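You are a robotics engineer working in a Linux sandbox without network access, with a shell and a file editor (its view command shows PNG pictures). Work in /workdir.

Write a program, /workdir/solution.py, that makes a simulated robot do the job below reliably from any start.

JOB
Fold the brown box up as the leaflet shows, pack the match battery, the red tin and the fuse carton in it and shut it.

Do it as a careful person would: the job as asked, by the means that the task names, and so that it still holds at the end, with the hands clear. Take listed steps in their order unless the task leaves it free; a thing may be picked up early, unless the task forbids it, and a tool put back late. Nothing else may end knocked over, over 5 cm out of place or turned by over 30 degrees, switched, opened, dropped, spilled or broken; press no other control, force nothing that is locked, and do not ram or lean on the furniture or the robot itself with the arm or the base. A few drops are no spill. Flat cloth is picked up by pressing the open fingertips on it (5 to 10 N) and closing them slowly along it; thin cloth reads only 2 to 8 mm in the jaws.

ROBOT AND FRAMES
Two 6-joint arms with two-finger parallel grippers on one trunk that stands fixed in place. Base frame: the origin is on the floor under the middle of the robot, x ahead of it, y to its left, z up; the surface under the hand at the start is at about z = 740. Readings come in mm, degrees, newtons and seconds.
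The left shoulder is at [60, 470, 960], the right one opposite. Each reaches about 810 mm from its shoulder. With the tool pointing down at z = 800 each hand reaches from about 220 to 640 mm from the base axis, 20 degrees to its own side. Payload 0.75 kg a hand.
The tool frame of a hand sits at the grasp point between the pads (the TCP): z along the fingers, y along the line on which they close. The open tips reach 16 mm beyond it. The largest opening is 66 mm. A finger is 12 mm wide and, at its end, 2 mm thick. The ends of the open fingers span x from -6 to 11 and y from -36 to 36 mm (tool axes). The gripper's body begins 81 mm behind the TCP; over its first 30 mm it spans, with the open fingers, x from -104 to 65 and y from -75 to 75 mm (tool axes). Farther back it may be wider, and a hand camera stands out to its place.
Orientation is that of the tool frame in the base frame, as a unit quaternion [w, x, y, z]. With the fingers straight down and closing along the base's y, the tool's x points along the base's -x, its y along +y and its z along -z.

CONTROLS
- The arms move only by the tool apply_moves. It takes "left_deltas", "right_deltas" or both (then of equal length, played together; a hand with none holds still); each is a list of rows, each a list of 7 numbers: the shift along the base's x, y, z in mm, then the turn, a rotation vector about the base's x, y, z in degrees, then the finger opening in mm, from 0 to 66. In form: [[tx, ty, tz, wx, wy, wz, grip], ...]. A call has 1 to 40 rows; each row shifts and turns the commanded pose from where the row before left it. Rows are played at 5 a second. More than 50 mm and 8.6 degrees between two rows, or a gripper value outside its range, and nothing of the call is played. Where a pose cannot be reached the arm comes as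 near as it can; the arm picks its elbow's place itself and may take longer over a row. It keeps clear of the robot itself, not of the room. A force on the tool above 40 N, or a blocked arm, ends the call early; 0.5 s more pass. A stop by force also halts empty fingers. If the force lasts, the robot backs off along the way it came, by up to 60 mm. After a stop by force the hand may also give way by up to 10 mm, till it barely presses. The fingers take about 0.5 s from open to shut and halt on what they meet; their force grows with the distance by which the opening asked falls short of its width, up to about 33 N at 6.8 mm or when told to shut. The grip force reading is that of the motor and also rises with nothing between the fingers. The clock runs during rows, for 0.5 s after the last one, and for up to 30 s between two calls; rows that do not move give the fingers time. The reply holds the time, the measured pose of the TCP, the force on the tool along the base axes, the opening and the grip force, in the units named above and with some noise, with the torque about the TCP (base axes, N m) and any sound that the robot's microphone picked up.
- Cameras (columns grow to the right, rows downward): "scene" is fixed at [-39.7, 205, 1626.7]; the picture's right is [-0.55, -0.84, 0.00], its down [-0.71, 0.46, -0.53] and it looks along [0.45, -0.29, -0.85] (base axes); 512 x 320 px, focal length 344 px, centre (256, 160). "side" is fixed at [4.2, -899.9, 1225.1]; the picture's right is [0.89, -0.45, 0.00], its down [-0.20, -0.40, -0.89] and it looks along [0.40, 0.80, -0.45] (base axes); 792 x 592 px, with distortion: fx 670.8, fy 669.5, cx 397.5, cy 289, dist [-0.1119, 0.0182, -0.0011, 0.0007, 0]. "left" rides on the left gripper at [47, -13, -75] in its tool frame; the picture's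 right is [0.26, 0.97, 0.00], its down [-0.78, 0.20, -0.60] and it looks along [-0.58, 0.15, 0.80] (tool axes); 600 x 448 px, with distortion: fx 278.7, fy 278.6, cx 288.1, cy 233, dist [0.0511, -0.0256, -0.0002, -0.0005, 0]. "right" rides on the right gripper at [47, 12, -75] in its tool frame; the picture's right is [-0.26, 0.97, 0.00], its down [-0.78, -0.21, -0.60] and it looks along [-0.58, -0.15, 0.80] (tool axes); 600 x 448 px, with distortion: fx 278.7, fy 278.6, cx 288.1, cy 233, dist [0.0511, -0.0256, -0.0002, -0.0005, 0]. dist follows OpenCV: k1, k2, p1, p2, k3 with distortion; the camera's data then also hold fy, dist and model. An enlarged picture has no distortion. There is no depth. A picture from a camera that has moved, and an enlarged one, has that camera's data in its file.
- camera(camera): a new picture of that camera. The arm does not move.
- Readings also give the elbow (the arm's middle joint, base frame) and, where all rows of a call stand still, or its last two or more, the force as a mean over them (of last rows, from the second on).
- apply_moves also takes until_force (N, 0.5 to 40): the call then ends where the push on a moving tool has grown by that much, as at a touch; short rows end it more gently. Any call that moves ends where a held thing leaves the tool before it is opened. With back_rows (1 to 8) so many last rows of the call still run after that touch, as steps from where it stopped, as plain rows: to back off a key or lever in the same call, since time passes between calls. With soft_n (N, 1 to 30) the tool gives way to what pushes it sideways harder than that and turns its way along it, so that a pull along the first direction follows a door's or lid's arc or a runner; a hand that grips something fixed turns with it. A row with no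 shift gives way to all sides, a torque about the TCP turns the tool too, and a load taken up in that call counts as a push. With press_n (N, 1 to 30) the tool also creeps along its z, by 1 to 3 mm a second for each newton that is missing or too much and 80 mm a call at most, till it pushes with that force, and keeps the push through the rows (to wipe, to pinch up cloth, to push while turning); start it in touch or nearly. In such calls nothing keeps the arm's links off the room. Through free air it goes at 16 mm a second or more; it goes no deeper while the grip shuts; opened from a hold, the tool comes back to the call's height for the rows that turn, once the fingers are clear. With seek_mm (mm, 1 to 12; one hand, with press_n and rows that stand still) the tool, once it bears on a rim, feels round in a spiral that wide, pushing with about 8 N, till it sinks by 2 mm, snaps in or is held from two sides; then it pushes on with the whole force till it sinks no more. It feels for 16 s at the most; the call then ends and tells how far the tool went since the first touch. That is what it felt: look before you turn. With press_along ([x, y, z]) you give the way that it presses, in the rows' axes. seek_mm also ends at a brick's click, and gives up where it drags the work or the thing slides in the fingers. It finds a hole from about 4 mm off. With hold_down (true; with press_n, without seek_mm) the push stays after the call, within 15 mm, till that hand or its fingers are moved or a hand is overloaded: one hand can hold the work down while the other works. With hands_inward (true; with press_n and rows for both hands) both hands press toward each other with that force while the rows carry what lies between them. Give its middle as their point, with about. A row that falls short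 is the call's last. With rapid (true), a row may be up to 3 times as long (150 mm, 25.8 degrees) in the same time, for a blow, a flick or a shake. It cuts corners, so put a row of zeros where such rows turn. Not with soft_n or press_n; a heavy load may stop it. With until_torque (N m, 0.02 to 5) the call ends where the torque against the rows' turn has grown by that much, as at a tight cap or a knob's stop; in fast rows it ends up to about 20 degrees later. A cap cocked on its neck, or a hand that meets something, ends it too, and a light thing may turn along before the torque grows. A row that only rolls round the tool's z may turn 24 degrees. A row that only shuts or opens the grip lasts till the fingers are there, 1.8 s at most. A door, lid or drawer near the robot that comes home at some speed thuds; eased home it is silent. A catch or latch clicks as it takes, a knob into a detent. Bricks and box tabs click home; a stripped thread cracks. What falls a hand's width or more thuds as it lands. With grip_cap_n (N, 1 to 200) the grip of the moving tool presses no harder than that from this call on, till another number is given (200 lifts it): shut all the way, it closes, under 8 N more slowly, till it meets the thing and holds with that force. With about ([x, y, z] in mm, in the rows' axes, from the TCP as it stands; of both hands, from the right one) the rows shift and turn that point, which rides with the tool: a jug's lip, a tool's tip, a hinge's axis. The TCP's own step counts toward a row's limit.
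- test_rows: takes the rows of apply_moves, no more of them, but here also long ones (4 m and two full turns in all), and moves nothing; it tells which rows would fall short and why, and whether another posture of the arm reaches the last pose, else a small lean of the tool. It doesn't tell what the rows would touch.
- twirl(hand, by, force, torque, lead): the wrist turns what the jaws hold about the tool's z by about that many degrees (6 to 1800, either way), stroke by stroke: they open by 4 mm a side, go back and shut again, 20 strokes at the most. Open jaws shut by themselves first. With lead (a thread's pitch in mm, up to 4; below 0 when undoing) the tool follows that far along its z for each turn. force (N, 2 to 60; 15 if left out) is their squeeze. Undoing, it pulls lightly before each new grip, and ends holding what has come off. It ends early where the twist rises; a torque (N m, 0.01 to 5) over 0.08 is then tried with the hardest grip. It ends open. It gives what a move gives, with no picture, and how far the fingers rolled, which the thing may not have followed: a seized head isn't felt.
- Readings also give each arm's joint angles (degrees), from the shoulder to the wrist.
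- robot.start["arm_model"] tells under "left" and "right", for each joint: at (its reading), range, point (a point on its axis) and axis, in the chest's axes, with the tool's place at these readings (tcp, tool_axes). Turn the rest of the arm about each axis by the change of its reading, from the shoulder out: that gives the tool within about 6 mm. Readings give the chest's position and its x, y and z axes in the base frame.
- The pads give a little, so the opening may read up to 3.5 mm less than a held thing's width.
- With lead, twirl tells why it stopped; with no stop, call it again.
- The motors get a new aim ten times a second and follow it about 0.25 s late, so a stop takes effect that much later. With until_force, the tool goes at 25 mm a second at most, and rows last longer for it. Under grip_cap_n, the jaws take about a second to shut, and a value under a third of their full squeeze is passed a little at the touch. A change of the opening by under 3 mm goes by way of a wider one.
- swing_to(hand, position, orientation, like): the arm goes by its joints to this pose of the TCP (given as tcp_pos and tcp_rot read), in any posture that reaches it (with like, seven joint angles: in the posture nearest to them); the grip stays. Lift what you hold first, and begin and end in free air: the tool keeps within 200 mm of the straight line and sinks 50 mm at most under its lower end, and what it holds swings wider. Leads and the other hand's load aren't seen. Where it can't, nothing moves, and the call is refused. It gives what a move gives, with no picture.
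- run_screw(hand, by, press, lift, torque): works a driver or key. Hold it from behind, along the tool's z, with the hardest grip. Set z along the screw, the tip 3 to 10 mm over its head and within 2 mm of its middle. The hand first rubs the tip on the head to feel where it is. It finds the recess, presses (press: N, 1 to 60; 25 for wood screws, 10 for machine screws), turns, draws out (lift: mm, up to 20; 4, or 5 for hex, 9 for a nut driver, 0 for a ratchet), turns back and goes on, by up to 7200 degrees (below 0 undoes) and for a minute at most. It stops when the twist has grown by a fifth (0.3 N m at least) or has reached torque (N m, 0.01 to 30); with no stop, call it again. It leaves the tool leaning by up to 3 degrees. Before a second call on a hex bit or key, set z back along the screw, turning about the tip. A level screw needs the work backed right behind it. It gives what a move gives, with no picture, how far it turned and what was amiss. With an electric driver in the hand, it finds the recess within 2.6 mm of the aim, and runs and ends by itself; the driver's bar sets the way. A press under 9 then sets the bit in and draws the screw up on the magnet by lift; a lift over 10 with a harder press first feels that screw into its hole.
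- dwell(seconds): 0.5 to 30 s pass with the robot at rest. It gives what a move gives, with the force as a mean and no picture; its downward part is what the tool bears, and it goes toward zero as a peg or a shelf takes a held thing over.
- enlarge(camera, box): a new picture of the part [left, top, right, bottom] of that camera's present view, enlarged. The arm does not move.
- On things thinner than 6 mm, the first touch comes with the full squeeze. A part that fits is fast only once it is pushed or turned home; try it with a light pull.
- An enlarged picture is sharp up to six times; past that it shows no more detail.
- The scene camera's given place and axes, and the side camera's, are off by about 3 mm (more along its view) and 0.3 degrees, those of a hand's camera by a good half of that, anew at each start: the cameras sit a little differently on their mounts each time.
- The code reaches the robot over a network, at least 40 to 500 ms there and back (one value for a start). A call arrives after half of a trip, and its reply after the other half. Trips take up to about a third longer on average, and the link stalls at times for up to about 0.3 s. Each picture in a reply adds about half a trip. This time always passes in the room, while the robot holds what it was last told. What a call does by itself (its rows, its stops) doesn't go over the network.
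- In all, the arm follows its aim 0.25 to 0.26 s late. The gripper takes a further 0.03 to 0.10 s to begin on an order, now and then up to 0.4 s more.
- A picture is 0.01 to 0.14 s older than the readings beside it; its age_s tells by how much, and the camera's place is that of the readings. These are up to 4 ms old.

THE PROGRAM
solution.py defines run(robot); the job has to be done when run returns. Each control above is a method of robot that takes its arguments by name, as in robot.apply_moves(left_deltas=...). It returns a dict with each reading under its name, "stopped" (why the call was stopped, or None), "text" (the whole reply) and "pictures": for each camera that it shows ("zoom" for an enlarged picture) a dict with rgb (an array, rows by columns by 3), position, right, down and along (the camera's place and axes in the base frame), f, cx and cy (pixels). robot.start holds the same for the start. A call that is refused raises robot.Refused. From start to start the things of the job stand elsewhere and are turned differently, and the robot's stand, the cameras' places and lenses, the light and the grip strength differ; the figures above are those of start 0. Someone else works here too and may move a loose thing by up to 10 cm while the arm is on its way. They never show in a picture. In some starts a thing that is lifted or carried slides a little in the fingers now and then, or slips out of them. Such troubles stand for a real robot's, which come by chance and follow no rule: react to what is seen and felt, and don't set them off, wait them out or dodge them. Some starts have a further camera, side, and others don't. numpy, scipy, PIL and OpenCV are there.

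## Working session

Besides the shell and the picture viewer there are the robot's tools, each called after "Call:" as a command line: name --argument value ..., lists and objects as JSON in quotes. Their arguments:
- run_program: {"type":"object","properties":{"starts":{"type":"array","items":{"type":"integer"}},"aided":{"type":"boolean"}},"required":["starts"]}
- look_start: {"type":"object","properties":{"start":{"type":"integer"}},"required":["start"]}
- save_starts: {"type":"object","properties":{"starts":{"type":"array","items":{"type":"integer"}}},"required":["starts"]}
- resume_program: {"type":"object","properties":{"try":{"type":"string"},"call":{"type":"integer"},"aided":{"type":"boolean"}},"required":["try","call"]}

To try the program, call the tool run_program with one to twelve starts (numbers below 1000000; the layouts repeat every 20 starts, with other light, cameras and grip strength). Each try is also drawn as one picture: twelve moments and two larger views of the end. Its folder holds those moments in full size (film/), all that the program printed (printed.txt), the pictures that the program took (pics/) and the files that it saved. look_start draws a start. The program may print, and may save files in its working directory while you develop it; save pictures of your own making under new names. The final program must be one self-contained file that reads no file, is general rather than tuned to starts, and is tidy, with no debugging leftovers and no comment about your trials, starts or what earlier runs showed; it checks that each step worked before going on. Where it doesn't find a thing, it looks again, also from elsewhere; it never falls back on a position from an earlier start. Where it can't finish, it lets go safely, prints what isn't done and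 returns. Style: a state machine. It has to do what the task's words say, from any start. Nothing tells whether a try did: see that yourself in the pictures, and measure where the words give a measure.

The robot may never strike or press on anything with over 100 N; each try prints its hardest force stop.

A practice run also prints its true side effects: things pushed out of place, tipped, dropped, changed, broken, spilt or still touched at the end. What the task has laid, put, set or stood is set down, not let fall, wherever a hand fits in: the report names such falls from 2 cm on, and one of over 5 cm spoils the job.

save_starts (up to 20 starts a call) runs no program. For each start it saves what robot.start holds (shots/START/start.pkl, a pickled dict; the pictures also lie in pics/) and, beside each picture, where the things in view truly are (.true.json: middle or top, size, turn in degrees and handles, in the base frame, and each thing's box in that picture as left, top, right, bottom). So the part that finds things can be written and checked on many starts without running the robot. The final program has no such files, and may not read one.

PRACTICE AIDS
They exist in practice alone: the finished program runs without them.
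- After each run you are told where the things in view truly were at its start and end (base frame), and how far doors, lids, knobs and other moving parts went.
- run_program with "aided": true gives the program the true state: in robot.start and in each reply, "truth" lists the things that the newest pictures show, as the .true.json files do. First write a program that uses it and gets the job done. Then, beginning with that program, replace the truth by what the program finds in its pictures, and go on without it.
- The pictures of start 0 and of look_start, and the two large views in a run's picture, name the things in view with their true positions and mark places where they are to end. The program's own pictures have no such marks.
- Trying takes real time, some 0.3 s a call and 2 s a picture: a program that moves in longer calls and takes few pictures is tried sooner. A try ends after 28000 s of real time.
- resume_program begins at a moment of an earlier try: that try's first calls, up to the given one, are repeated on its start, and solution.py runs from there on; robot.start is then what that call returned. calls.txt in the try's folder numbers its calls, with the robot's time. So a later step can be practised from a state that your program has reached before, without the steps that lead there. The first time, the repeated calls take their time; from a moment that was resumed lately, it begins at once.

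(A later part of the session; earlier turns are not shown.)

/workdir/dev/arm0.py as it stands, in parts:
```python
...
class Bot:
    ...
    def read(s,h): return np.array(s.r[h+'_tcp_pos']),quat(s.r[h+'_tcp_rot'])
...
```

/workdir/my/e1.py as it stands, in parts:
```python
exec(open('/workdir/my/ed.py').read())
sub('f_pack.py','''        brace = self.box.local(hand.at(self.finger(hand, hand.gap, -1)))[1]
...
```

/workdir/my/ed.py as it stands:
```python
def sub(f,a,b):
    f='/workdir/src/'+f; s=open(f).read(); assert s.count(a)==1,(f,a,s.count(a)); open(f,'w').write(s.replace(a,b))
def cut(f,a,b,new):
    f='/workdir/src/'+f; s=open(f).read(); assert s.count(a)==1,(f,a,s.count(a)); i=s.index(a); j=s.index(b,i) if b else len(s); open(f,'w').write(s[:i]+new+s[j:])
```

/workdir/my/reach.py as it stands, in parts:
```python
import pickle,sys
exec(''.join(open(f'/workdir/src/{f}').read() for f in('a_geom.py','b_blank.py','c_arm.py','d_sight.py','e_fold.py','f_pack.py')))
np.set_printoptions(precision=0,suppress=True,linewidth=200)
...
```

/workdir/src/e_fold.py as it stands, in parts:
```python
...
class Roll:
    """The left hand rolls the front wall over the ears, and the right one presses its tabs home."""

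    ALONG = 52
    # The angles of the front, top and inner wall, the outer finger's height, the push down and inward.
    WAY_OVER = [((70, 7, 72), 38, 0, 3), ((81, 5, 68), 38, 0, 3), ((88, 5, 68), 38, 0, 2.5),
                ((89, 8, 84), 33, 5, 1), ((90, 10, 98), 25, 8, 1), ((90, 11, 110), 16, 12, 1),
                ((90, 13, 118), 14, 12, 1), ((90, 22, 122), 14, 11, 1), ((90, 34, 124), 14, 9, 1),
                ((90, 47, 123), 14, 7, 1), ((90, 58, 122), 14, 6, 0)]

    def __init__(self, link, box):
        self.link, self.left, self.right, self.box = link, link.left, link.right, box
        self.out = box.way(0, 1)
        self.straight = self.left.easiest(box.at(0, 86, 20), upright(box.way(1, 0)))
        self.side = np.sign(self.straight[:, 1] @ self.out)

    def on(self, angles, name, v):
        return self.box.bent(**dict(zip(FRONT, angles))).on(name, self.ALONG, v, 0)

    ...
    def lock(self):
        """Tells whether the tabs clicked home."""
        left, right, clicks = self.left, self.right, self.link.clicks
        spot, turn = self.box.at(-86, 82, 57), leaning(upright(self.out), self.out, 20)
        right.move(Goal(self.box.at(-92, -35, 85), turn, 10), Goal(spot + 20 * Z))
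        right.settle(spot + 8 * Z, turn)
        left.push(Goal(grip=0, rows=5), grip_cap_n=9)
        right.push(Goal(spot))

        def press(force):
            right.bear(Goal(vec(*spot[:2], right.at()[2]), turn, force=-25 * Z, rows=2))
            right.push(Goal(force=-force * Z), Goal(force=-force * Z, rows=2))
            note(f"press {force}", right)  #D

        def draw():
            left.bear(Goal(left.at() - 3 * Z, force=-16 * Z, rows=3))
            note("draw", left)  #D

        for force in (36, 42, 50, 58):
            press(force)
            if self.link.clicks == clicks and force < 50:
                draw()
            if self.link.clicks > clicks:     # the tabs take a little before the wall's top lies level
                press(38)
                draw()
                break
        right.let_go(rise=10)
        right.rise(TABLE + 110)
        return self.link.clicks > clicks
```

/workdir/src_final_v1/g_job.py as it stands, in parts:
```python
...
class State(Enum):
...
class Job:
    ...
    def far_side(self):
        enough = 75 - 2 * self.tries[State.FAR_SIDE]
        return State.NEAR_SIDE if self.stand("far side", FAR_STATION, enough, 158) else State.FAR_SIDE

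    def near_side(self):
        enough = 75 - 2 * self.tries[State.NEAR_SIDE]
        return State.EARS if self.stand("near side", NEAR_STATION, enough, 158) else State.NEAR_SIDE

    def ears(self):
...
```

```bash
cd /workdir && for d in runs/093_start* runs/088_start* runs/087* runs/086*; do echo "## $d"; grep -v "agree\|^  [LR] \[" $d/dbg.txt | sed -n '/===.* FAR_SIDE/,/===.*EARS/p' | grep " wide \| 130 \|squashed\|>>" | cut -c1-150; done
```

```text
## runs/093_start44
   >> 142 stopped in row 6 (right hand): the held thing left the tool; the commanded pose is now the measured one
155 254.2   wide in [-52.8   1.3] out [15.1  2.7] phi 1 F [-1. -3. 19.] g 65.9 0.1 fs:71 | 334 -194 -21
156 257.6   130 in [-50.4   1.4] out [-22.6  27.4] phi 43 F [ 4.  5. 12.] g 36.1 0.0 fs:126 | 336 -194 -22
157 260.1   squashed in [-52.    8.3] out [-27.7  17.7] phi 21 F [ 2. -2. 24.] g 24.1 5.7 fs:143 fbe:-11 ffe:-11 | 335 -195 -22
   >> 227 stopped in row 1 (right hand): the force on the tool passed its limit at 40 N (the readings are from after the stop); the commanded pose is 
234 383.8   wide in [-44.7   1.3] out [22.5  2.3] phi 1 F [-1. -1. 17.] g 65.2 0.0 ns:70 | 405 -222 0
235 387.1   130 in [-38.8   0.8] out [-11.8  27. ] phi 44 F [ 8.  3. 18.] g 35.6 0.1 ns:129 | 402 -222 0
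236 389.7   squashed in [-40.2   7.6] out [-15.9  17.4] phi 22 F [ 4.  2. 26.] g 24.2 8.4 ns:145 nfe:-16 | 402 -222 0
## runs/093_start45
135 192.2   wide in [-48.5   0.6] out [18.7  1.2] phi 0 F [-4. -3. 11.] g 65.3 0.1 fs:72 | 327 -201 16
136 195.6   130 in [-46.4   0.7] out [-19.   26.7] phi 44 F [ 6.  3. 15.] g 35.7 0.0 fs:132 | 328 -202 16
137 198.1   squashed in [-50.    9.8] out [-25.4  19.6] phi 22 F [-0. -1. 22.] g 24.5 5.3 ffe:-15 fs:144 fbe:-15 | 327 -203 16
   >> 188 stopped in row 1 (right hand): the force on the tool passed its limit at 40 N (the readings are from after the stop); the commanded pose is 
195 291.9   wide in [-39.8   0.1] out [28.1  1.1] phi 1 F [-2. -1. 15.] g 65.9 0.1 ns:70 | 397 -228 0
196 295.2   130 in [-33.8  -0.1] out [-6.7 26.2] phi 44 F [ 8.  4. 16.] g 35.7 0.1 ns:129 | 393 -228 0
197 297.6   squashed in [-38.8   7.8] out [-13.5  17.8] phi 22 F [ 3.  2. 27.] g 25.2 8.1 ns:144 nbe:-14 nfe:-14 | 394 -228 0
## runs/093_start46
   >> 118 stopped in row 8 (right hand): the force on the tool passed its limit at 40 N (the readings are from after the stop); the commanded pose is 
158 238.5   wide in [-53.7  -0.8] out [13.9  0.6] phi 1 F [-4. -5.  8.] g 65.7 0.0 fs:71 | 334 -198 -22
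159 241.8   130 in [-50.1  -0.9] out [-22.7  25. ] phi 43 F [ 6.  5. 14.] g 35.7 0.0 fs:130 | 334 -198 -22
160 244.3   squashed in [-52.3   6.5] out [-26.9  16.4] phi 21 F [ 2. -2. 29.] g 25.3 7.2 ffe:-15 fs:145 fbe:-16 | 333 -198 -22
   >> 202 stopped in row 3 (right hand): the held thing left the tool; the commanded pose is now the measured one
   >> 203 stopped in row 3 (right hand): the held thing left the tool; the commanded pose is now the measured one
216 333.3   wide in [-35.2  -1.4] out [32.5  0.7] phi 2 F [-2. -3.  9.] g 65.7 0.1 ns:71 | 397 -237 0
217 336.6   130 in [-28.9  -1.5] out [-2.1 24.7] phi 44 F [ 9.  3. 18.] g 35.5 0.0 ns:128 | 393 -238 0
218 339.3   squashed in [-32.2   4.6] out [-7.2 14.7] phi 22 F [ 4.  1. 27.] g 24.9 8.7 nfe:-14 ns:144 | 393 -238 0
## runs/093_start47
135 233.1   wide in [-48.9   1.1] out [18.8  2.2] phi 1 F [-4. -3. 16.] g 65.7 0.1 fs:72 | 335 -201 6
136 236.9   130 in [-46.7   1.3] out [-18.6  27.9] phi 43 F [ 6.  3. 14.] g 36.7 0.0 fs:126 | 336 -202 6
137 239.7   squashed in [-54.1   1.3] out [-31.    9.7] phi 20 F [ 2. -2. 12.] g 22.6 2.0 fs:112 | 310 -211 8
188 335.9   wide in [-39.6   1.2] out [28.1  2.4] phi 1 F [-1. -3. 16.] g 65.7 0.0 ns:71 | 396 -229 0
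189 339.5   130 in [-33.5   1.2] out [-6.4 27.5] phi 44 F [ 8.  3. 19.] g 35.8 0.0 ns:129 | 394 -229 0
190 342.2   squashed in [-35.7   7. ] out [-10.9  17.2] phi 22 F [ 4.  3. 26.] g 24.9 8.7 nbe:-16 nfe:-16 ns:145 | 394 -229 0
## runs/093_start48
168 234.4   wide in [-42.7   1.5] out [25.2  2.8] phi 1 F [-1.  0. 15.] g 65.9 0.0 fs:70 | 338 -202 -18
169 237.7   130 in [-39.5   1.3] out [-12.7  26.8] phi 43 F [ 2.  3. 15.] g 35.0 0.1 fs:131 | 341 -202 -18
170 240.0   squashed in [-42.9   9.5] out [-17.9  19.4] phi 21 F [-0. -5. 30.] g 24.8 6.6 fs:145 ffe:-15 fbe:-15 | 340 -202 -18
   >> 218 stopped in row 1 (right hand): the force on the tool passed its limit at 40 N (the readings are from after the stop); the commanded pose is 
225 325.3   wide in [-31.9   1. ] out [36.2  2.3] phi 1 F [-1. -0. 12.] g 66.1 0.1 ns:67 | 394 -224 0
226 328.6   130 in [-26.8   0.5] out [ 0.  26.4] phi 44 F [ 5.  0. 21.] g 35.3 0.1 ns:129 | 391 -225 0
227 330.9   squashed in [-31.1   6.5] out [-5.3 16.9] phi 22 F [ 3.  1. 31.] g 25.8 8.6 ns:145 nfe:-15 nbe:-15 | 391 -225 0
## runs/093_start49
184 268.7   wide in [-48.1   1. ] out [19.7  2.7] phi 1 F [-2. -4. 16.] g 65.8 0.1 fs:71 | 336 -196 -28
185 272.0   130 in [-45.1   1.1] out [-17.4  26.9] phi 43 F [ 3.  5. 13.] g 35.9 0.0 fs:128 | 338 -197 -28
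186 274.8   squashed in [-47.8   8.9] out [-23.8  18.1] phi 21 F [ 2. -1. 25.] g 23.7 5.9 fs:144 fbe:-14 ffe:-14 | 338 -197 -28
240 361.5   wide in [-32.9   1.2] out [35.3  2.5] phi 1 F [-1. -0. 14.] g 66.2 0.2 ns:71 | 395 -223 0
241 364.9   130 in [-27.2   1.1] out [ 0.1 27.5] phi 44 F [ 6.  1. 20.] g 36.0 0.0 ns:131 | 393 -223 0
242 367.7   squashed in [-28.3   7.9] out [-3.7 17.9] phi 22 F [ 4.  3. 30.] g 24.5 9.1 nfe:-17 ns:145 nbe:-17 | 393 -223 0
## runs/093_start51
138 184.2   wide in [-51.6   2.7] out [16.1  3.8] phi 1 F [-0. -1. 16.] g 65.7 0.4 fs:70 | 328 -203 4
139 187.6   130 in [-47.    2.4] out [-19.4  28.9] phi 44 F [ 4.  4. 12.] g 36.3 0.0 fs:128 | 331 -203 4
140 190.0   squashed in [-47.8  10.5] out [-23.9  20.2] phi 22 F [-0. -2. 20.] g 23.8 5.6 ffe:-12 fs:142 fbe:-12 | 331 -203 4
   >> 177 stopped in row 2 (right hand): the force on the tool passed its limit at 43 N (the readings are from after the stop); the commanded pose is 
   >> 186 stopped in row 1 (right hand): the force on the tool passed its limit at 40 N (the readings are from after the stop); the commanded pose is 
193 267.7   wide in [-44.1   2.8] out [24.   3.7] phi 1 F [-1. -0. 16.] g 66.1 0.1 ns:69 | 399 -231 -1
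194 271.0   130 in [-37.4   1.9] out [-10.7  28. ] phi 44 F [ 9.  3. 23.] g 35.4 0.2 ns:129 | 396 -231 -1
195 273.4   squashed in [-40.6   8.5] out [-15.9  18.5] phi 22 F [ 3.  1. 33.] g 24.7 9.6 nfe:-17 ns:145 nbe:-17 | 396 -231 -1
## runs/093_start52
152 231.3   wide in [-43.6   1.1] out [24.3  2.2] phi 1 F [-3. -6. 16.] g 65.9 0.1 fs:71 | 332 -202 -16
153 234.6   130 in [-41.5   1. ] out [-13.8  27.2] phi 43 F [ 4.  6. 15.] g 36.1 0.0 fs:127 | 334 -202 -16
154 237.1   squashed in [-44.7   8.2] out [-20.2  17.7] phi 21 F [ 0. -2. 27.] g 24.2 5.8 fbe:-13 fs:144 ffe:-13 | 332 -203 -17
   >> 191 stopped in row 2 (right hand): the force on the tool passed its limit at 42 N (the readings are from after the stop); the commanded pose is 
211 335.7   wide in [-29.4   1.6] out [38.4  2.8] phi 1 F [-2. -2. 15.] g 65.8 0.0 ns:71 | 377 -234 -1
212 339.0   130 in [-23.7   1.3] out [ 3.5 27.7] phi 44 F [ 9.  5. 18.] g 35.9 0.0 ns:131 | 374 -234 0
213 341.5   squashed in [-27.3   9.7] out [-2.3 19.8] phi 22 F [ 3.  2. 29.] g 25.0 9.2 nbe:-17 nfe:-17 ns:145 | 374 -234 0
## runs/088_start25
129 224.6   wide in [-54.8   1.3] out [13.1  2.2] phi 1 F [-2. -4. 17.] g 65.9 0.1 fs:72 | 324 -208 16
130 228.3   130 in [-50.9   1.8] out [-23.4  28.1] phi 44 F [ 6.  2. 14.] g 36.0 0.1 fs:127 | 324 -209 16
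   >> 131 stopped in row 4 (right hand): the held thing left the tool; the commanded pose is now the measured one
132 232.3   squashed in [-63.    1.4] out [-40.1  10. ] phi 21 F [ 1. -3. 12.] g 22.4 1.5 fs:111 | 295 -223 18
170 299.4   wide in [-58.4   1.4] out [9.6 2.1] phi 1 F [-7. -7. 20.] g 66.0 1.5 fs:75 | 320 -202 0
171 303.7   130 in [-56.7   1.5] out [-29.4  27.4] phi 44 F [ 5.  4. 14.] g 35.6 0.1 fs:132 | 320 -203 -1
172 306.6   squashed in [-60.9   8.3] out [-37.4  17.4] phi 21 F [ 0. -2. 22.] g 23.2 5.9 fs:144 fbe:-14 ffe:-14 | 312 -206 0
   >> 209 stopped in row 2 (right hand): the force on the tool passed its limit at 44 N (the readings are from after the stop); the commanded pose is 
225 402.2   wide in [-40.4   1.3] out [27.6  2.8] phi 1 F [-2.  1. 12.] g 66.1 0.2 ns:71 | 397 -232 0
226 405.8   130 in [-33.9   0.6] out [-6.8 27.1] phi 44 F [10.  2. 23.] g 35.9 0.2 ns:129 | 393 -232 0
   >> 227 stopped in row 4 (right hand): the held thing left the tool; the commanded pose is now the measured one
228 409.8   squashed in [-29.8   4.6] out [-6.1 14.9] phi 23 F [ 2.  0. 22.] g 23.9 7.5 nbe:-8 ns:141 nfe:-8 | 395 -232 0
## runs/088_start34
111 185.7   wide in [-48.4   0.8] out [19.4  2. ] phi 1 F [-3. -4. 14.] g 65.9 0.9 fs:71 | 333 -204 -17
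112 189.1   130 in [-45.2   0.7] out [-17.3  26.8] phi 43 F [ 5.  5. 15.] g 36.3 0.1 fs:130 | 335 -204 -17
113 191.9   squashed in [-47.2   4.3] out [-23.1  13.6] phi 21 F [ 2. -2. 21.] g 23.8 5.7 fs:141 ffe:-9 fbe:-9 | 323 -206 -15
164 281.9   wide in [-37.   1.] out [30.5  2.4] phi 1 F [-3. -2. 14.] g 65.5 0.1 ns:72 | 391 -235 -1
165 285.3   130 in [-30.6   0.2] out [-4.1 26.5] phi 45 F [11.  4. 21.] g 35.4 0.0 ns:131 | 389 -235 0
   >> 166 stopped in row 4 (right hand): the held thing left the tool; the commanded pose is now the measured one
167 289.2   squashed in [-28.    3.9] out [-3.2 14.5] phi 23 F [ 5.  1. 26.] g 24.9 9.0 ns:143 nfe:-11 | 390 -235 -1
## runs/088_start38
   >> 91 stopped in row 3 (right hand): the held thing left the tool; the commanded pose is now the measured one
101 165.5   wide in [-54.4   0.9] out [13.5  1.7] phi 1 F [-4. -2. 14.] g 65.9 0.1 fs:70 | 323 -205 0
102 168.8   130 in [-52.8   1.2] out [-24.8  27.6] phi 43 F [ 8.  4. 13.] g 36.5 0.0 fs:131 | 323 -205 0
103 171.4   squashed in [-58.3   1.6] out [-35.1  10.1] phi 20 F [ 4. -2. 13.] g 22.7 3.3 fs:127 | 297 -212 3
142 231.2   wide in [-54.    0.9] out [14.1  1.4] phi 0 F [-3. -3. 12.] g 66.1 0.1 fs:75 | 322 -208 0
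143 234.8   130 in [-49.1   1.3] out [-21.4  27.7] phi 44 F [ 5.  5. 16.] g 36.3 0.1 fs:129 | 325 -208 0
144 237.4   squashed in [-49.4   7.9] out [-25.5  17.4] phi 22 F [ 1. -2. 25.] g 23.7 6.5 ffe:-15 fs:144 fbe:-15 | 323 -209 0
194 321.2   wide in [-40.1   1.4] out [27.9  2.6] phi 1 F [-3. -1. 16.] g 66.0 0.1 ns:71 | 391 -238 -2
195 324.6   130 in [-34.3   0.5] out [-7.5 26.7] phi 44 F [10.  3. 19.] g 35.5 0.1 ns:130 | 387 -238 -1
196 327.2   squashed in [-38.2   8.3] out [-13.6  18.3] phi 22 F [ 4.  1. 28.] g 24.5 9.3 ns:145 nfe:-17 nbe:-18 | 388 -238 -1
## runs/087_start36
150 206.6   wide in [-48.7  -0.4] out [19.5  0.1] phi 0 F [-3. -2. 10.] g 66.2 0.1 fs:71 | 338 -250 3
151 210.2   130 in [-47.3  -0.3] out [-19.4  26.3] phi 44 F [ 4.  2. 13.] g 36.5 0.0 fs:130 | 335 -251 3
152 212.8   squashed in [-51.4   7.4] out [-27.2  16.9] phi 21 F [ 0. -4. 18.] g 24.0 4.7 fs:143 ffe:-13 fbe:-13 | 332 -253 3
   >> 211 stopped in row 3 (right hand): the held thing left the tool; the commanded pose is now the measured one
   >> 212 stopped in row 3 (right hand): the held thing left the tool; the commanded pose is now the measured one
225 319.3   wide in [-36.8  -0.8] out [30.7  0.9] phi 1 F [-1. -1. 17.] g 65.5 0.1 ns:70 | 396 -225 0
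226 322.5   130 in [-31.8  -0.7] out [-5.5 25. ] phi 44 F [ 9.  4. 20.] g 34.8 0.1 ns:130 | 393 -225 0
227 325.2   squashed in [-35.3   5.5] out [-9.2 16.2] phi 22 F [ 7.  4. 29.] g 26.2 9.9 ns:143 nfe:-11 nbe:-12 | 393 -225 0
## runs/086_start33
147 224.2   wide in [-52.3   1.4] out [15.5  2.4] phi 1 F [-5. -2. 18.] g 65.8 0.1 fs:71 | 327 -276 0
148 227.5   130 in [-49.9   1.4] out [-22.   27.9] phi 44 F [ 6.  3. 13.] g 36.4 0.1 fs:130 | 328 -276 0
149 230.7   squashed in [-44.    5.1] out [-29.3  17.5] phi 40 F [-1. -3. 24.] g 17.2 7.5 fbe:-13 fs:143 ffe:-12 | 321 -278 0
   >> 183 stopped in row 2 (right hand): the force on the tool passed its limit at 44 N (the readings are from after the stop); the commanded pose is 
199 318.5   wide in [-39.1   1.4] out [28.9  2.7] phi 1 F [-2. -1. 12.] g 66.0 0.0 ns:72 | 391 -238 0
200 322.0   130 in [-33.2   1.1] out [-6.4 27.4] phi 44 F [ 8.  3. 23.] g 35.6 0.0 ns:132 | 388 -238 0
201 324.8   squashed in [-27.5   6.1] out [-12.   19.3] phi 40 F [ 9.  5. 35.] g 18.4 12.1 nfe:-19 nbe:-19 ns:146 | 388 -238 0
```

```bash
cd /workdir && echo "## 51"; grep -v "agree\|^  [LR] \[" runs/093_start51/dbg.txt | sed -n '/===.* NEAR_WING/,/===.*FLAP/p' | cut -c1-190; echo "## 44";  grep -v "agree\|^  [LR] \[" runs/093_start44/dbg.txt | sed -n '/===.* MAKE_ROOM/,/===.*FAR_SIDE/p' | cut -c1-170; grep -v "agree\|^  [LR] \[" runs/093_start44/dbg.txt | sed -n '/===.* NEAR_SIDE/,/===.*EARS/p' | cut -c1-170 | head -24
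```

```text
## 51
===== 414 633.0 NEAR_WING
419 641.2   pinched in [-3.6 18.5] out [ 0.2 18.5] phi -0 F [2. 6. 3.] g 1.8 33.2  | 369 -6 -6
420 642.8 R hauled [-99.   -5.5  21.7] F [ -5. -10.   6.] g 1.8 33.0  | 376 32 6
421 643.6 R hauled [-99.9  -1.2  21.4] F [ -4. -10.   7.] g 1.7 33.3  | 374 38 7
423 646.2   left in [-26.3  64.2] out [17.9 65. ] phi 0 F [ 1.  1. -5.] g 43.6 0.1  | 374 39 7
427 651.5 LOOK 18 fs:91 ns:90 ffe:80 nfe:81 fbe:86 nbe:88 front:90 top:78 inner:100 fw:95 | 373.1 41.2 7.7   TRUE front:89 top:86 inner:93 nfe:90 ns:90 ffe:90 fs:89 nbe:83 fbe:83 fw:92 | 374
431 657.3   table in [-13.9   5. ] out [53.6 -1.5] phi -6 F [ 1.  1. 17.] g 65.8 0.5  | 374 39 7
433 659.7   landed in [-11.8   1.2] out [56.1  1.1] phi -0 F [ 1.  1. 15.] g 65.9 0.6  | 374 39 7
434 660.5   lowered in [-12.4   1.3] out [55.5 -0.5] phi -2 F [-2. -1. 16.] g 66.0 0.1  | 374 39 7
435 661.3   lowered in [-12.4   1.2] out [55.1 -1.8] phi -3 F [-2. -0. 18.] g 65.5 0.0  | 374 39 7
436 663.0   bite in [-9.6  2.8] out [45.6 -1.7] phi -5 F [-3. -1. 14.] g 53.4 0.1  | 372 38 7
437 664.0   eased in [3.3 1.4] out [45.2 -1.6] phi -4 F [ 5.  1. 20.] g 40.1 2.5  | 372 38 7
438 664.8   roll in [3.3 1.3] out [44.6 -1.3] phi -4 F [ 3.  1. 26.] g 39.4 0.0  | 372 38 7
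439 665.8   roll in [3.3 1.2] out [44.1 -0.2] phi -2 F [ 5.  1. 20.] g 38.9 16.1 nw:2 | 372 38 7
440 667.6   roll in [3.3 1.6] out [43.8  5.7] phi 6 F [ 7. -2. 24.] g 38.7 16.0 nw:9 | 372 38 7
441 670.4   roll in [2.3 1.7] out [39.9 16.8] phi 22 F [ 6. -1. 26.] g 38.5 19.2 nw:25 | 372 38 7
442 673.1   roll in [8.9 1.2] out [26.3 22.1] phi 50 F [ 4. -0. 20.] g 25.2 0.0 nw:7 | 372 33 6
444 675.7   left in [ 8.2 53.7] out [36.2 90.3] phi 53 F [-7. -3. -5.] g 44.1 0.1 nw:9 | 370 36 7
448 680.9 LOOK 19 fs:91 ns:90 ffe:80 nfe:81 fbe:86 nbe:88 front:90 top:78 inner:100 fw:94 nw:10 | 369.4 39.4 7.6   TRUE front:89 top:86 inner:93 nfe:90 ns:90 ffe:90 fs:89 nbe:83 fbe:83 nw:9 
===== 448 680.9 NEAR_WING
452 686.9   table in [-15.5   4.5] out [52.2 -1.8] phi -5 F [ 1. -0. 12.] g 66.0 0.1  | 370 36 7
454 689.2   landed in [-11.8   1.1] out [56.1  1.1] phi 0 F [ 2.  2. 18.] g 65.9 0.1  | 370 36 7
455 690.0   lowered in [-11.8   1.1] out [55.7 -1.2] phi -2 F [-0. -0. 20.] g 65.6 0.1  | 370 36 7
456 691.5   bite in [-1.1  1.2] out [43.  -1.7] phi -4 F [-1. -1. 19.] g 42.2 8.8  | 368 36 7
457 692.3   roll in [-1.   1.2] out [43.  -1.7] phi -4 F [-1. -1. 24.] g 42.1 7.8  | 368 36 7
458 693.3   roll in [-0.8  1.1] out [42.7 -0.3] phi -2 F [ 7.  1. 23.] g 41.5 15.2  | 368 36 7
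459 695.1   roll in [-0.7  0.9] out [42.3  4.8] phi 5 F [ 6. -1. 23.] g 41.2 14.7 nw:18 | 368 36 7
460 698.0   roll in [0.1 0.8] out [39.  16.5] phi 22 F [ 7. -0. 26.] g 40.0 18.0 nw:35 | 368 36 7
461 700.6   roll in [0.1 1.1] out [26.4 32.5] phi 50 F [ 5. -2. 27.] g 38.9 17.6 nw:63 | 368 36 7
462 702.1   spread in [1.3 0.8] out [31.8 39.1] phi 51 F [-4. -1. 16.] g 47.0 0.0 nw:29 | 368 35 7
463 705.0   roll in [1.1 1.5] out [52.1  1.1] phi -0 F [-2. -0. 12.] g 49.0 0.0 nw:27 | 368 35 7
464 706.1   spread in [6.8 1.3] out [44.4  1.3] phi -0 F [11.  6. 21.] g 35.6 18.9  | 366 34 6
465 710.3   roll in [3.4 1.5] out [27.4 28.2] phi 48 F [ 2. -1. 20.] g 33.9 15.7 nw:77 | 367 35 6
466 711.8   spread in [3.2 0.8] out [36.3 38.6] phi 49 F [-7. -4. 13.] g 48.2 0.1 nw:38 | 367 35 6
467 714.4   roll in [2.9 1. ] out [54.1  0.5] phi -1 F [ 1.  2. 17.] g 49.2 0.0  | 367 35 6
468 715.6   spread in [8.4 1.2] out [37.3  0.9] phi -1 F [ 6.  3. 20.] g 26.9 2.7 nw:47 | 365 34 6
469 716.8   spread in [11.   0.9] out [15.3  0.9] phi -0 F [ 5.  4. 15.] g 2.3 32.4 nw:87 | 362 33 6
470 717.8   pinch in [11.   0.9] out [14.7  0.9] phi -0 F [ 4.  3. 14.] g 1.7 32.8  | 362 33 6
472 721.1   deep in [13.1  5.8] out [17.   5.8] phi 0 F [ 1.  0. -4.] g 1.9 33.2  | 358 31 6 tilt 1
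474 725.1   over in [9.8 0.4] out [12.7  3.6] phi 48 F [ 8.  4. 10.] g 2.3 32.8 nw:130 | 359 32 7
475 727.5   back in [13.4  3.7] out [17.   3.7] phi 1 F [-4. -4. -4.] g 1.6 32.8 nw:90 | 358 30 6
478 731.8   wide in [-27.3   1.5] out [40.7  2.7] phi 1 F [-2. -1. 10.] g 66.0 0.0 nw:70 | 358 31 7
479 735.1   130 in [-18.1   0.7] out [ 3.5 22.5] phi 45 F [11.  3. 24.] g 28.7 0.0 nw:130 | 354 29 6
   >> 480 stopped in row 15 (right hand): the force on the tool passed its limit at 46 N (the readings are from after the stop); the commanded pose is now the measured one
480 738.9   squashed in [-26.4   5.8] out [-0.7  7.5] phi 4 F [1. 2. 8.] g 23.8 6.1 nw:156 | 360 32 6
481 741.9   back in [-0.7 27.1] out [17.1 28.3] phi 4 F [-6. -4. -3.] g 15.9 0.1 nw:83 | 365 34 9
483 744.5   left in [-21.1  75.7] out [24.6 77.2] phi 2 F [ 0. -0. -4.] g 43.7 0.0  | 365 34 9
487 749.4 LOOK 20 fs:91 ns:90 ffe:80 nfe:80 fbe:86 nbe:88 front:90 top:78 inner:100 fw:95 nw:84 | 363.7 36.7 9.0   TRUE front:89 top:86 inner:93 nfe:90 ns:90 ffe:90 fs:89 nbe:83 fbe:83 nw:83
===== 487 749.4 NEAR_WING
494 758.2   landed in [-14.8   1.4] out [14.2 -0.8] phi -4 F [-2. -1. 11.] g 27.1 1.2  | 365 34 9
495 759.0   spread in [-14.8   1.3] out [14.1 -0.8] phi -4 F [ 3.  3. 18.] g 27.0 0.7  | 364 34 9
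496 760.2   spread in [-10.6   0.9] out [2.6 0.2] phi -3 F [13.  5. 24.] g 11.2 24.1 nw:104 | 362 33 8
497 761.2   pinch in [-10.6   0.9] out [2.6 0.2] phi -3 F [12.  5. 23.] g 11.2 23.1  | 362 33 8
499 763.7   deep in [-3.   1.5] out [0.7 1.6] phi 1 F [5. 4. 1.] g 1.7 33.4 nw:91 | 362 31 9
501 767.8   over in [-3.3 -0.2] out [-0.4  3. ] phi 48 F [ 9.  3. 16.] g 2.4 33.3 nw:131 | 362 31 9
502 770.2   back in [-3.3  2.1] out [0.5 2.2] phi 1 F [-5. -3.  1.] g 1.8 33.9 nw:90 | 362 31 9
505 774.6   wide in [-46.1   1.3] out [22.   2.6] phi 1 F [-3. -1. 11.] g 66.1 0.6 nw:85 | 363 31 9
506 777.9   130 in [-36.2   0.8] out [-14.7  22.4] phi 45 F [12.  5. 25.] g 28.5 0.0 nw:136 | 358 29 8
507 781.9   squashed in [-45.3   2. ] out [-19.4   3.5] phi 3 F [ 5.  2. 28.] g 24.0 5.4 nw:172 | 362 32 9
508 784.9   back in [-15.3  22.9] out [ 2.5 23.8] phi 3 F [-5. -4. -3.] g 15.9 0.2 nw:96 | 364 33 10
510 787.5   left in [-31.6  76.7] out [14.1 78.3] phi 2 F [ 0.  0. -4.] g 43.7 0.1  | 364 33 10
514 792.5 LOOK 21 fs:91 ns:90 ffe:79 nfe:80 fbe:87 nbe:89 front:90 top:77 inner:100 fw:94 nw:96 | 363.4 36.0 10.4   TRUE front:89 top:86 inner:93 nfe:90 ns:90 ffe:90 fs:89 nbe:83 fbe:83 nw:9
===== 514 792.5 FLAP
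## 44
===== 34 62.3 MAKE_ROOM
   >> 35 right hand out of reach, approached as far as the arm can: row 1 (row 1: the arm can't take that pose from this posture; short by 18.0 mm and 10.0 degrees)
39 74.3 R pressed [ -0.  -31.2   4.8] F [ 1.  2. 15.] g 29.5 0.0  | 363 -121 -22
40 76.5 R dragged [-4.7  8.5  5. ] F [1. 8. 8.] g 30.5 1.2  | 351 -158 -22
41 78.6 R dragged [  0.4 -31.7   4.9] F [-0.  8.  9.] g 29.4 0.0  | 342 -195 -22
48 86.6 LOOK 2  | 337.4 -195.7 -22.8   TRUE  | 341 -195 -22
scan match battery 0.45 [254. 126. 740.] 30
scan red tin 0.82 [470. 122. 740.] 0
scan fuse carton 0.88 [562.  94. 740.] 105
57 SPOT 3 match battery 0.84 [257. 128. 740.] 30 TRUE [261.0, 126.0, 749.0] 33.0 0
59 SPOT 4 red tin 0.86 [467. 125. 740.] 0 TRUE [470.0, 124.0, 751.0] 22.0 0
61 SPOT 5 fuse carton 0.94 [560.  92. 740.] -81 TRUE [563.0, 92.0, 750.0] -81.0 0
63 SPOT 6 match battery 0.84 [255. 127. 740.] 32 TRUE [261.0, 126.0, 749.0] 33.0 0
   glance 0.80 [0. 0. 0.]
67 111.0 L around [-200.1  264.4    3.3] F [ 1. -0.  3.] g 54.0 0.0  | 341 -195 -22
68 113.4 L gripped [-200.5  264.4    2.8] F [ 1. -0.  5.] g 33.5 20.1  | 341 -195 -22
73 120.7 L set [-243.5  403.8    3.1] F [0. 1. 4.] g 33.5 19.4  | 341 -195 -22
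===== 75 123.4 MAKE_ROOM
77 SPOT 7 red tin 0.84 [467. 125. 740.] 0 TRUE [470.0, 124.0, 751.0] 22.0 0
   glance 0.91 [-2.  0.  0.]
84 136.0 L around [ -3.8 342.1   5. ] F [-4.  1.  4.] g 65.4 0.0  | 341 -195 -22
85 139.8 L gripped [ -5.  343.4   1. ] F [-7.  2.  1.] g 0.0 13.7  | 341 -195 -22
TROUBLE the red tin was missed
===== 87 142.8 MAKE_ROOM
89 SPOT 8 red tin 0.92 [499. 181. 740.] 0 TRUE [501.0, 180.0, 751.0] 21.0 0
   glance 0.90 [0. 0. 0.]
93 149.4 L around [  5.4 409.5   8.4] F [1. 0. 2.] g 66.0 0.1  | 341 -195 -22
94 151.9 L gripped [  5.  410.2   6.3] F [ 2. -1.  4.] g 48.7 19.0  | 341 -195 -22
98 157.8 L set [-50.7 483.8   6. ] F [-1.  1. 17.] g 48.7 19.5  | 341 -195 -22
===== 100 160.5 MAKE_ROOM
102 SPOT 9 fuse carton 0.92 [560.  92. 740.] -79 TRUE [563.0, 92.0, 750.0] -81.0 0
   glance 0.99 [0. 0. 0.]
106 168.1 L around [ 93.2 352.6   2.4] F [-12.   3.   4.] g 63.8 0.0  | 341 -195 -22
107 170.4 L gripped [ 95.9 353.7   2.8] F [-0.  0.  2.] g 41.1 19.2  | 341 -195 -22
112 179.1 L set [-131.4  449.4    2.6] F [ 0. -1.  6.] g 41.1 19.4  | 341 -195 -22
===== 114 181.7 MAKE_ROOM
===== 114 181.7 FAR_SIDE
===== 164 270.8 NEAR_SIDE
168 278.4   pinched in [-3.3 23.7] out [ 0.9 23.7] phi -0 F [1. 3. 1.] g 2.2 33.2 fs:89 | 321 -191 -20
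169 280.9 R hauled [94.9  7.3 25.9] F [-8. -1. 11.] g 2.2 32.0 fs:105 | 411 -221 0
173 284.6 R hauled [97.4  6.6 25.2] F [-9.  5. 34.] g 2.3 33.1  | 413 -221 0
175 287.5   left in [63.5 61.9] out [105.5  73.3] phi 14 F [ 1.  0. -4.] g 43.8 0.1 fs:80 | 413 -221 0
179 292.1 LOOK 12 fs:81 | 409.5 -221.8 -0.5   TRUE fs:80 | 413 -221 0
185 299.8   table in [-9.7  4.7] out [57.8 -1.4] phi -5 F [-1. -2. 13.] g 65.8 0.0  | 413 -221 0
187 302.4   landed in [-8.5  1.1] out [59.6  1.1] phi -0 F [-0. -1. 13.] g 66.1 1.5  | 413 -221 0
188 303.4   lowered in [-8.5  1.2] out [59.  -0.5] phi -1 F [-1. -2. 18.] g 65.5 0.1  | 413 -221 0
189 304.3   lowered in [-8.5  1.2] out [58.9 -1.7] phi -2 F [-2. -1. 16.] g 65.5 0.1  | 413 -221 0
190 306.1   bite in [3.6 1.3] out [53.3 -1.8] phi -4 F [ 3.  1. 26.] g 47.8 0.4  | 412 -221 0
191 307.0   roll in [3.9 1.1] out [53.6 -1.6] phi -3 F [ 3.  3. 20.] g 47.8 0.6  | 412 -221 0
192 308.1   roll in [4.2 1.1] out [52.1  0.3] phi -1 F [ 2. -1. 21.] g 45.9 12.6 ns:2 | 412 -221 0
193 310.6   roll in [3.6 1.1] out [51.3  6.5] phi 7 F [ 8.  0. 28.] g 46.0 16.4 ns:9 | 412 -221 0
194 313.4   roll in [6.6 0.7] out [40.8 14.1] phi 21 F [ 3. -4. 17.] g 34.7 0.1 ns:0 | 409 -222 0
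196 316.5   left in [ 4.5 62.7] out [47.  80.8] phi 23 F [-0. -0. -4.] g 44.2 0.1  | 410 -222 0
200 320.9 LOOK 13 fs:80 ns:2 | 406.4 -223.3 -0.0   TRUE fs:79 | 410 -222 0
===== 200 320.9 NEAR_SIDE
207 330.0   table in [-11.1   4.9] out [55.9 -1.6] phi -6 F [-0.  0. 18.] g 65.4 0.0  | 410 -222 0
209 332.6   landed in [-9.7  1.1] out [57.8  0.7] phi -0 F [ 1.  0. 14.] g 65.5 0.1  | 410 -223 0
210 333.6   lowered in [-9.7  1.2] out [57.6 -0.8] phi -2 F [-2. -1. 18.] g 65.4 0.0  | 410 -223 0
211 334.5   lowered in [-9.7  1.2] out [57.7 -1.4] phi -2 F [-0. -0. 19.] g 65.4 0.0  | 410 -223 0
212 336.2   bite in [-1.4  1.2] out [50.8 -1.8] phi -3 F [ 0.  0. 18.] g 50.3 6.9  | 409 -222 0
213 337.1   roll in [-1.5  0.9] out [50.8 -1.9] phi -3 F [ 1. -1. 27.] g 50.3 6.8  | 409 -222 0
```

```bash
cd /workdir && python3 my/rolls.py 093 | grep "##\|press\|draw\|click" | cut -c1-130; cat src/d_sight.py | sed -n '/class Sight/,$p'
```

```text
## runs/093_start44 est-true -3.8 -0.3 0.0 fs 80 ns 81
     394 674.8 R press 36 [-86.2  79.6  58.5] F [ 4. 12. 26.] g 9.2 0.7 top:60 inner:119 | 376 -4 -5 tilt 1
     395 676.2 L draw [49.8 79.9 15. ] F [ 4. -3. 17.] g 8.3 19.1 top:65 inner:115 | 376 -4 -4
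        >> 397 heard: click, click
     397 678.6 R press 42 [-85.7  79.5  55.9] F [-0. -2. 39.] g 9.2 0.5 top:80 inner:100 | 376 -4 -4 tilt 1
     399 681.0 R press 38 [-85.6  80.4  56.1] F [-0. -5.  4.] g 9.2 0.7 back:-2 top:84 inner:96 | 376 -3 -5 tilt 2
     400 682.3 L draw [50.3 80.1 13.2] F [-6.  6. 10.] g 8.8 18.9  | 376 -3 -5 tilt 1
## runs/093_start45 est-true 5.0 0.3 0.1 fs 80 ns 81
     359 572.3 R press 36 [-86.4  80.   55.3] F [ 2.  5. 26.] g 9.4 0.9 inner:118 top:61 | 361 6 -4
        >> 360 heard: click, click
     360 574.1 L draw [56.7 82.5 20.4] F [ 3. -4. 14.] g 9.0 9.4 inner:100 top:81 fs:89 ns:89 | 361 6 -4
     362 576.3 R press 38 [-86.3  79.3  52.5] F [-3. -7. 31.] g 8.9 0.1 inner:92 top:89 | 361 6 -4
     363 577.6 L draw [56.  83.1 15.2] F [ 1.  0. 16.] g 9.3 9.7 inner:90 top:91 | 361 7 -4
## runs/093_start46 est-true -3.0 0.9 -0.1 fs 81 ns 81
        >> 374 heard: click, click
     374 614.6 R press 36 [-85.6  77.5  52.2] F [ 3. 11. 26.] g 9.5 0.9 inner:101 top:80 | 381 -6 -6
     376 617.1 R press 38 [-85.1  79.2  51.8] F [-1. -4. 34.] g 8.9 0.1 inner:98 top:83 | 381 -5 -6 tilt 1
     377 618.4 L draw [57.4 79.7 24.9] F [ 0. -2. 14.] g 9.1 10.4 inner:94 top:87 | 381 -5 -6 tilt 1
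## runs/093_start47 est-true -1.8 -2.8 -0.4 fs 74 ns 82
## runs/093_start47 est-true -2.5 -2.9 0.3 fs 74 ns 82
## runs/093_start47 est-true -2.1 -2.8 -0.2 fs 74 ns 82
## runs/093_start47 est-true -1.6 -3.1 -0.1 fs 74 ns 82
## runs/093_start48 est-true 3.4 -3.3 -0.1 fs 79 ns 80
## runs/093_start48 est-true 2.3 -3.4 0.2 fs 81 ns 80
     432 661.5 R press 36 [-85.5  81.7  56.1] F [ 5. 12. 28.] g 10.8 1.5 top:65 inner:115 | 370 -1 -6 tilt 1
     433 662.7 L draw [53.6 85.3 10.7] F [ 6. -6. 11.] g 9.6 10.1 top:78 inner:102 | 370 -1 -6
        >> 434 heard: click, click
     435 664.8 R press 42 [-85.   80.5  53.5] F [ 1. -2.  2.] g 10.2 0.1 top:88 inner:93 | 370 -1 -5 tilt 1
     437 667.0 R press 38 [-84.8  80.   53.2] F [ 1.  6. 32.] g 10.3 0.1  | 370 -1 -6
     438 668.4 L draw [54.2 85.6  7.8] F [-4.  2. 12.] g 9.5 7.7 top:90 inner:91 | 370 -1 -6
## runs/093_start49 est-true -0.9 -4.0 -0.1 fs 79 ns 82
     404 653.4 R press 36 [-87.   81.1  58.3] F [ 2.  7. 27.] g 9.7 0.1 inner:119 top:61 | 361 11 -4
     405 654.7 L draw [53.3 81.7 18.6] F [-2. -0. 17.] g 8.7 16.0 ns:88 inner:108 top:72 fs:88 | 361 11 -4
        >> 406 heard: click, click
     407 657.1 R press 42 [-87.   80.3  55.6] F [-2. -4. 38.] g 9.7 0.0 inner:97 top:84 | 361 11 -4
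     409 659.6 R press 38 [-86.7  80.5  55.5] F [ 0. -1.  3.] g 9.7 0.1 inner:91 top:90 | 361 11 -4 tilt 1
     410 660.9 L draw [53.7 81.9 16.8] F [-5.  5. 12.] g 8.7 16.2  | 361 11 -5
## runs/093_start51 est-true -0.6 2.2 0.9 fs 78 ns 81
     355 537.6 R press 36 [-85.4  76.4  56.7] F [-0. -1. 20.] g 9.3 0.1 top:60 inner:120 ns:88 fs:88 | 365 0 -5
     356 538.8 L draw [53.  81.7 20.9] F [ 1.  1. 18.] g 8.0 25.0  | 365 0 -5
        >> 358 heard: click, click | stopped in row 3 (right hand): the force on the tool passed its limit at 40 N (the readings a
     358 541.0 R press 42 [-85.8  76.2  54.2] F [ 0. -0.  3.] g 9.3 0.2 top:84 inner:96 | 365 0 -5
     360 543.2 R press 38 [-85.4  77.   54.4] F [-3. -9. 29.] g 9.4 0.1  | 365 0 -5 tilt 1
     361 544.4 L draw [53.  82.3 18.1] F [ 1. -1. 13.] g 8.8 10.3 top:87 inner:94 | 365 0 -5 tilt 1
## runs/093_start52 est-true 4.4 2.9 0.5 fs 79 ns 82
     371 620.7 R press 36 [-85.6  80.9  59.5] F [ 0.  3. 27.] g 10.6 0.0 inner:118 top:61 | 372 -4 -6
        >> 372 heard: click, click
     372 622.5 L draw [58.9 79.5 25.3] F [-1. -1. 14.] g 9.4 9.6 fs:89 inner:98 top:82 ns:89 | 372 -4 -6
     374 625.0 R press 38 [-85.6  80.1  56.2] F [ 1.  6. 36.] g 10.6 0.4 inner:89 top:92 | 372 -4 -6 tilt 1
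     375 626.2 L draw [58.9 80.2 20.6] F [ 3. -2. 15.] g 9.2 10.3 inner:86 top:94 | 372 -4 -6 tilt 1
class Sight:
    """Finds things with the hands' cameras, and learns the hands' errors from the box's outline."""

    NOISE = 2.5                           # mm, of one point of the outline; they err together

    def __init__(self, link):
        self.link, self.hands = link, [link.left, link.right]
        self.mount = {hand: View(link.robot.start["pictures"][hand.name], hand) for hand in self.hands}
        self.forget()

    def forget(self):
        self.doubt = np.diag(np.tile(ERROR_SPREAD, 2) ** 2)
        for hand in self.hands:
            hand.errors = np.zeros(len(ERROR_SPREAD))

    def picture(self, hand):
        return View(self.link.robot.camera(camera=hand.name)["pictures"][hand.name], hand)

    def fixed_views(self):
        return [View(self.link.robot.camera(camera=name)["pictures"][name])
                for name in self.link.robot.start["pictures"] if name not in ("left", "right")]

    def view_from(self, hand, eye, target, across, haste=.7):
        """A picture from as near the eye as the hand gets, the target just over the fingers in it.

        To spare the wrist a degree of turning, the camera may stay off by `haste` mm.
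        """
        mount, gaze, wrist = self.mount[hand], unit(vec(0, -.3, 1)), haste * hand.joints[5]
        eye = vec(np.clip(eye[0], 235, 460), hand.sign * min(hand.sign * eye[1], 40), eye[2])
        home = unit((hand.shoulder - eye) * [1, 1, 0])
        shifts = [back * home - down * Z for back in range(-90, 520, 30) for down in (0, 40, 80)]
        best = np.inf, None, None
        for shift in sorted(shifts, key=norm):
            if norm(shift) < best[0] and eye[2] + shift[2] > TABLE + 190:
                along = unit(target - eye - shift)
                for flip in (1, -1):
                    right = flip * unit(across - (across @ along) * along)
                    turn = (np.column_stack([right, np.cross(along, right), along])
                            @ np.array([X, np.cross(gaze, X), gaze]) @ mount.axes.T)
                    if hand.reaches(eye + shift, turn, 8, mount.place):
                        turning = abs(hand.solve(eye + shift, turn, mount.place)[5] - wrist)
                        cost = norm(shift) + haste * turning
                        if cost < best[0]:
                            best = cost, eye + shift + turn @ (TIP - mount.place), turn
        if best[1] is not None:
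            hand.travel(*best[1:], OPEN)
        return self.picture(hand)

    def adjust(self, box, views, spread, reaches):
        """Fit the box's place, the angles in `spread` and the hands' errors to the outline."""
        names, size = list(spread), len(ERROR_SPREAD)
        count = 3 + len(names)
        prior = np.r_[box.centre[:2], box.yaw, [box.angle[name] for name in names],
                      self.hands[0].errors, self.hands[1].errors]
        weight = np.diag(np.r_[vec(30, 30, 8, *spread.values()) ** -2, np.zeros(2 * size)])
        weight[count:, count:] = np.linalg.inv(self.doubt)

        def shaped(x):
            return box.moved(x[:2], x[2]).bent(**dict(zip(names, x[3:count])))

        def linearised(outline, x):
            first = count + size * self.hands.index(outline.view.hand)
            misses = outline.misses(shaped(x), x[first:first + size])
            slopes = np.zeros((len(x), len(misses)))
            for i in [*range(count), *range(first, first + size)]:
                y = x + .01 * np.eye(len(x))[i]
                slopes[i] = (outline.misses(shaped(y), y[first:first + size]) - misses) / .01
            return misses, slopes.T

        x = prior
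        for reach in reaches:
            misses, slopes = map(np.concatenate, zip(*[linearised(Outline(view, shaped(x), reach), x)
                                                       for view in views]))
            change = np.zeros(len(x))
            for _ in range(8):
                trust = self.NOISE ** -2 / (1 + ((misses + slopes @ change) / max(1, reach / 4)) ** 2)
                information = slopes.T @ (trust[:, None] * slopes) + weight
                change = -np.linalg.solve(information, slopes.T @ (trust * misses) + weight @ (x - prior))
            x = x + change
            self.hands[0].errors, self.hands[1].errors = x[count:].reshape(2, size)
        return shaped(x), np.linalg.inv(information)[count:, count:]

    @staticmethod
    def agreement(box, views, reach=6, within=2.5):
        """How many points of the outline the views bear out, and how many they belie."""
        outlines = [Outline(view, box, reach) for view in views]
        misses = np.concatenate([o.misses(box, o.view.hand.errors) for o in outlines])
        near = int((abs(misses) < within).sum())
        say("   agree", near, len(misses) - near, sum(o.belied for o in outlines), "mm %.1f" % np.median(np.r_[abs(misses), 0]))  #D
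        return near, len(misses) - near + sum(o.belied for o in outlines)

    def fit(self, box, views, loose=(), reaches=(12, 8, 5, 5)):
        """The box as the views show it, or None; the loose panels may stand at any angle."""
        before, expected = [hand.errors for hand in self.hands], box.angle
        spread = {name: 12 if name in loose else 4 for name in PANELS if name in loose or box.angle[name]}
        for _ in range(2 if loose else 1):
            for name in loose:
                box = self.swung(box, views, name, expected[name])
            self.hands[0].errors, self.hands[1].errors = before
            box, doubt = self.adjust(box, views, spread, reaches)
        seen, belied = self.agreement(box, views)
        if seen > max(30, 2.5 * belied):
            self.doubt = doubt + np.diag(np.tile(ERROR_SPREAD / 50, 2) ** 2)
            return box
        self.hands[0].errors, self.hands[1].errors = before
        return None

    @staticmethod
    def covered(box, views):
        """How much more card than mat the box covers; beside the table the floor may look like card."""
        return sum(float((view.cover(box) * view.table * (view.card - view.mat)).sum()) for view in views)

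    def swung(self, box, views, name, expected):
        """The box with one panel at the angle at which it covers the card best."""
        return max([box.bent(**{name: angle}) for angle in (expected, *range(0, 115, 6))],
                   key=lambda bent: self.covered(bent, views) - 3 * abs(bent.angle[name] - expected))

    def opened(self, box, views):
        """The box with its back wall and lid at the angles at which they cover the card best."""
        return max([box.bent(back=back, lid=lid) for back in range(0, 91, 10) for lid in range(0, 91, 10)
                    if abs(back - lid) <= 40],
                   key=lambda bent: self.covered(bent, views) + 10 * (bent.angle["back"] + bent.angle["lid"]))

    def confirm(self, hand, thing):
        """Make sure, just before touching a thing, that it still lies where it was seen."""
        view = self.picture(hand)
        if isinstance(thing, Box):
            seen, belied = self.agreement(thing, [view], 16, 7)
            stayed = belied <= max(12, seen)
        else:
            score, found = search(thing, [view], 24, (0,), 2)
            say("   glance %.2f" % score, found.centre - thing.centre)  #D
            stayed = score > .25 and norm(found.centre - thing.centre) < 10
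        if not stayed:
            raise Trouble("a thing is no longer where it was seen")
```

```bash
cd /workdir && python3 - <<'E'
exec(open('/workdir/my/ed.py').read())
cut('e_fold.py','''    # The angles of the front, top and inner wall''','''
    def __init__(self, link, box):
        self.link, self.left, self.right, self.box = link, link.left, link.right, box
        self.out''','''    # The angles of the front, top and inner wall, the outer finger's height, the push down and inward.
    # The front wall stays short of upright until the inner one has drawn the side walls in by their ears.
    WAY_OVER = [((69, 7, 72), 38, 0, 3), ((76, 6, 73), 38, 0, 2), ((80, 6, 77), 38, 0, 1.5),
                ((81, 9, 91), 33, 5, 0), ((82, 12, 104), 25, 8, 0), ((83, 14, 114), 16, 12, 0),
                ((85, 16, 120), 14, 12, 1), ((87, 24, 123), 14, 11, 1), ((89, 35, 124), 14, 9, 1),
                ((90, 47, 123), 14, 7, 1), ((90, 58, 122), 14, 6, 0)]
''')
sub('e_fold.py','''                press(38)
                draw()
                break
''','''                for _ in range(2):
                    press(38)
                    draw()
                break
''')
sub('g_job.py','''        enough = 75 - 2 * self.tries[State.FAR_SIDE]
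''','''        enough = min(76, 85 - 3 * self.tries[State.FAR_SIDE])
''')
sub('g_job.py','''        enough = 75 - 2 * self.tries[State.NEAR_SIDE]
''','''        enough = min(76, 85 - 3 * self.tries[State.NEAR_SIDE])
''')
E
sh mk.sh ''
```

```text
(no output)
```

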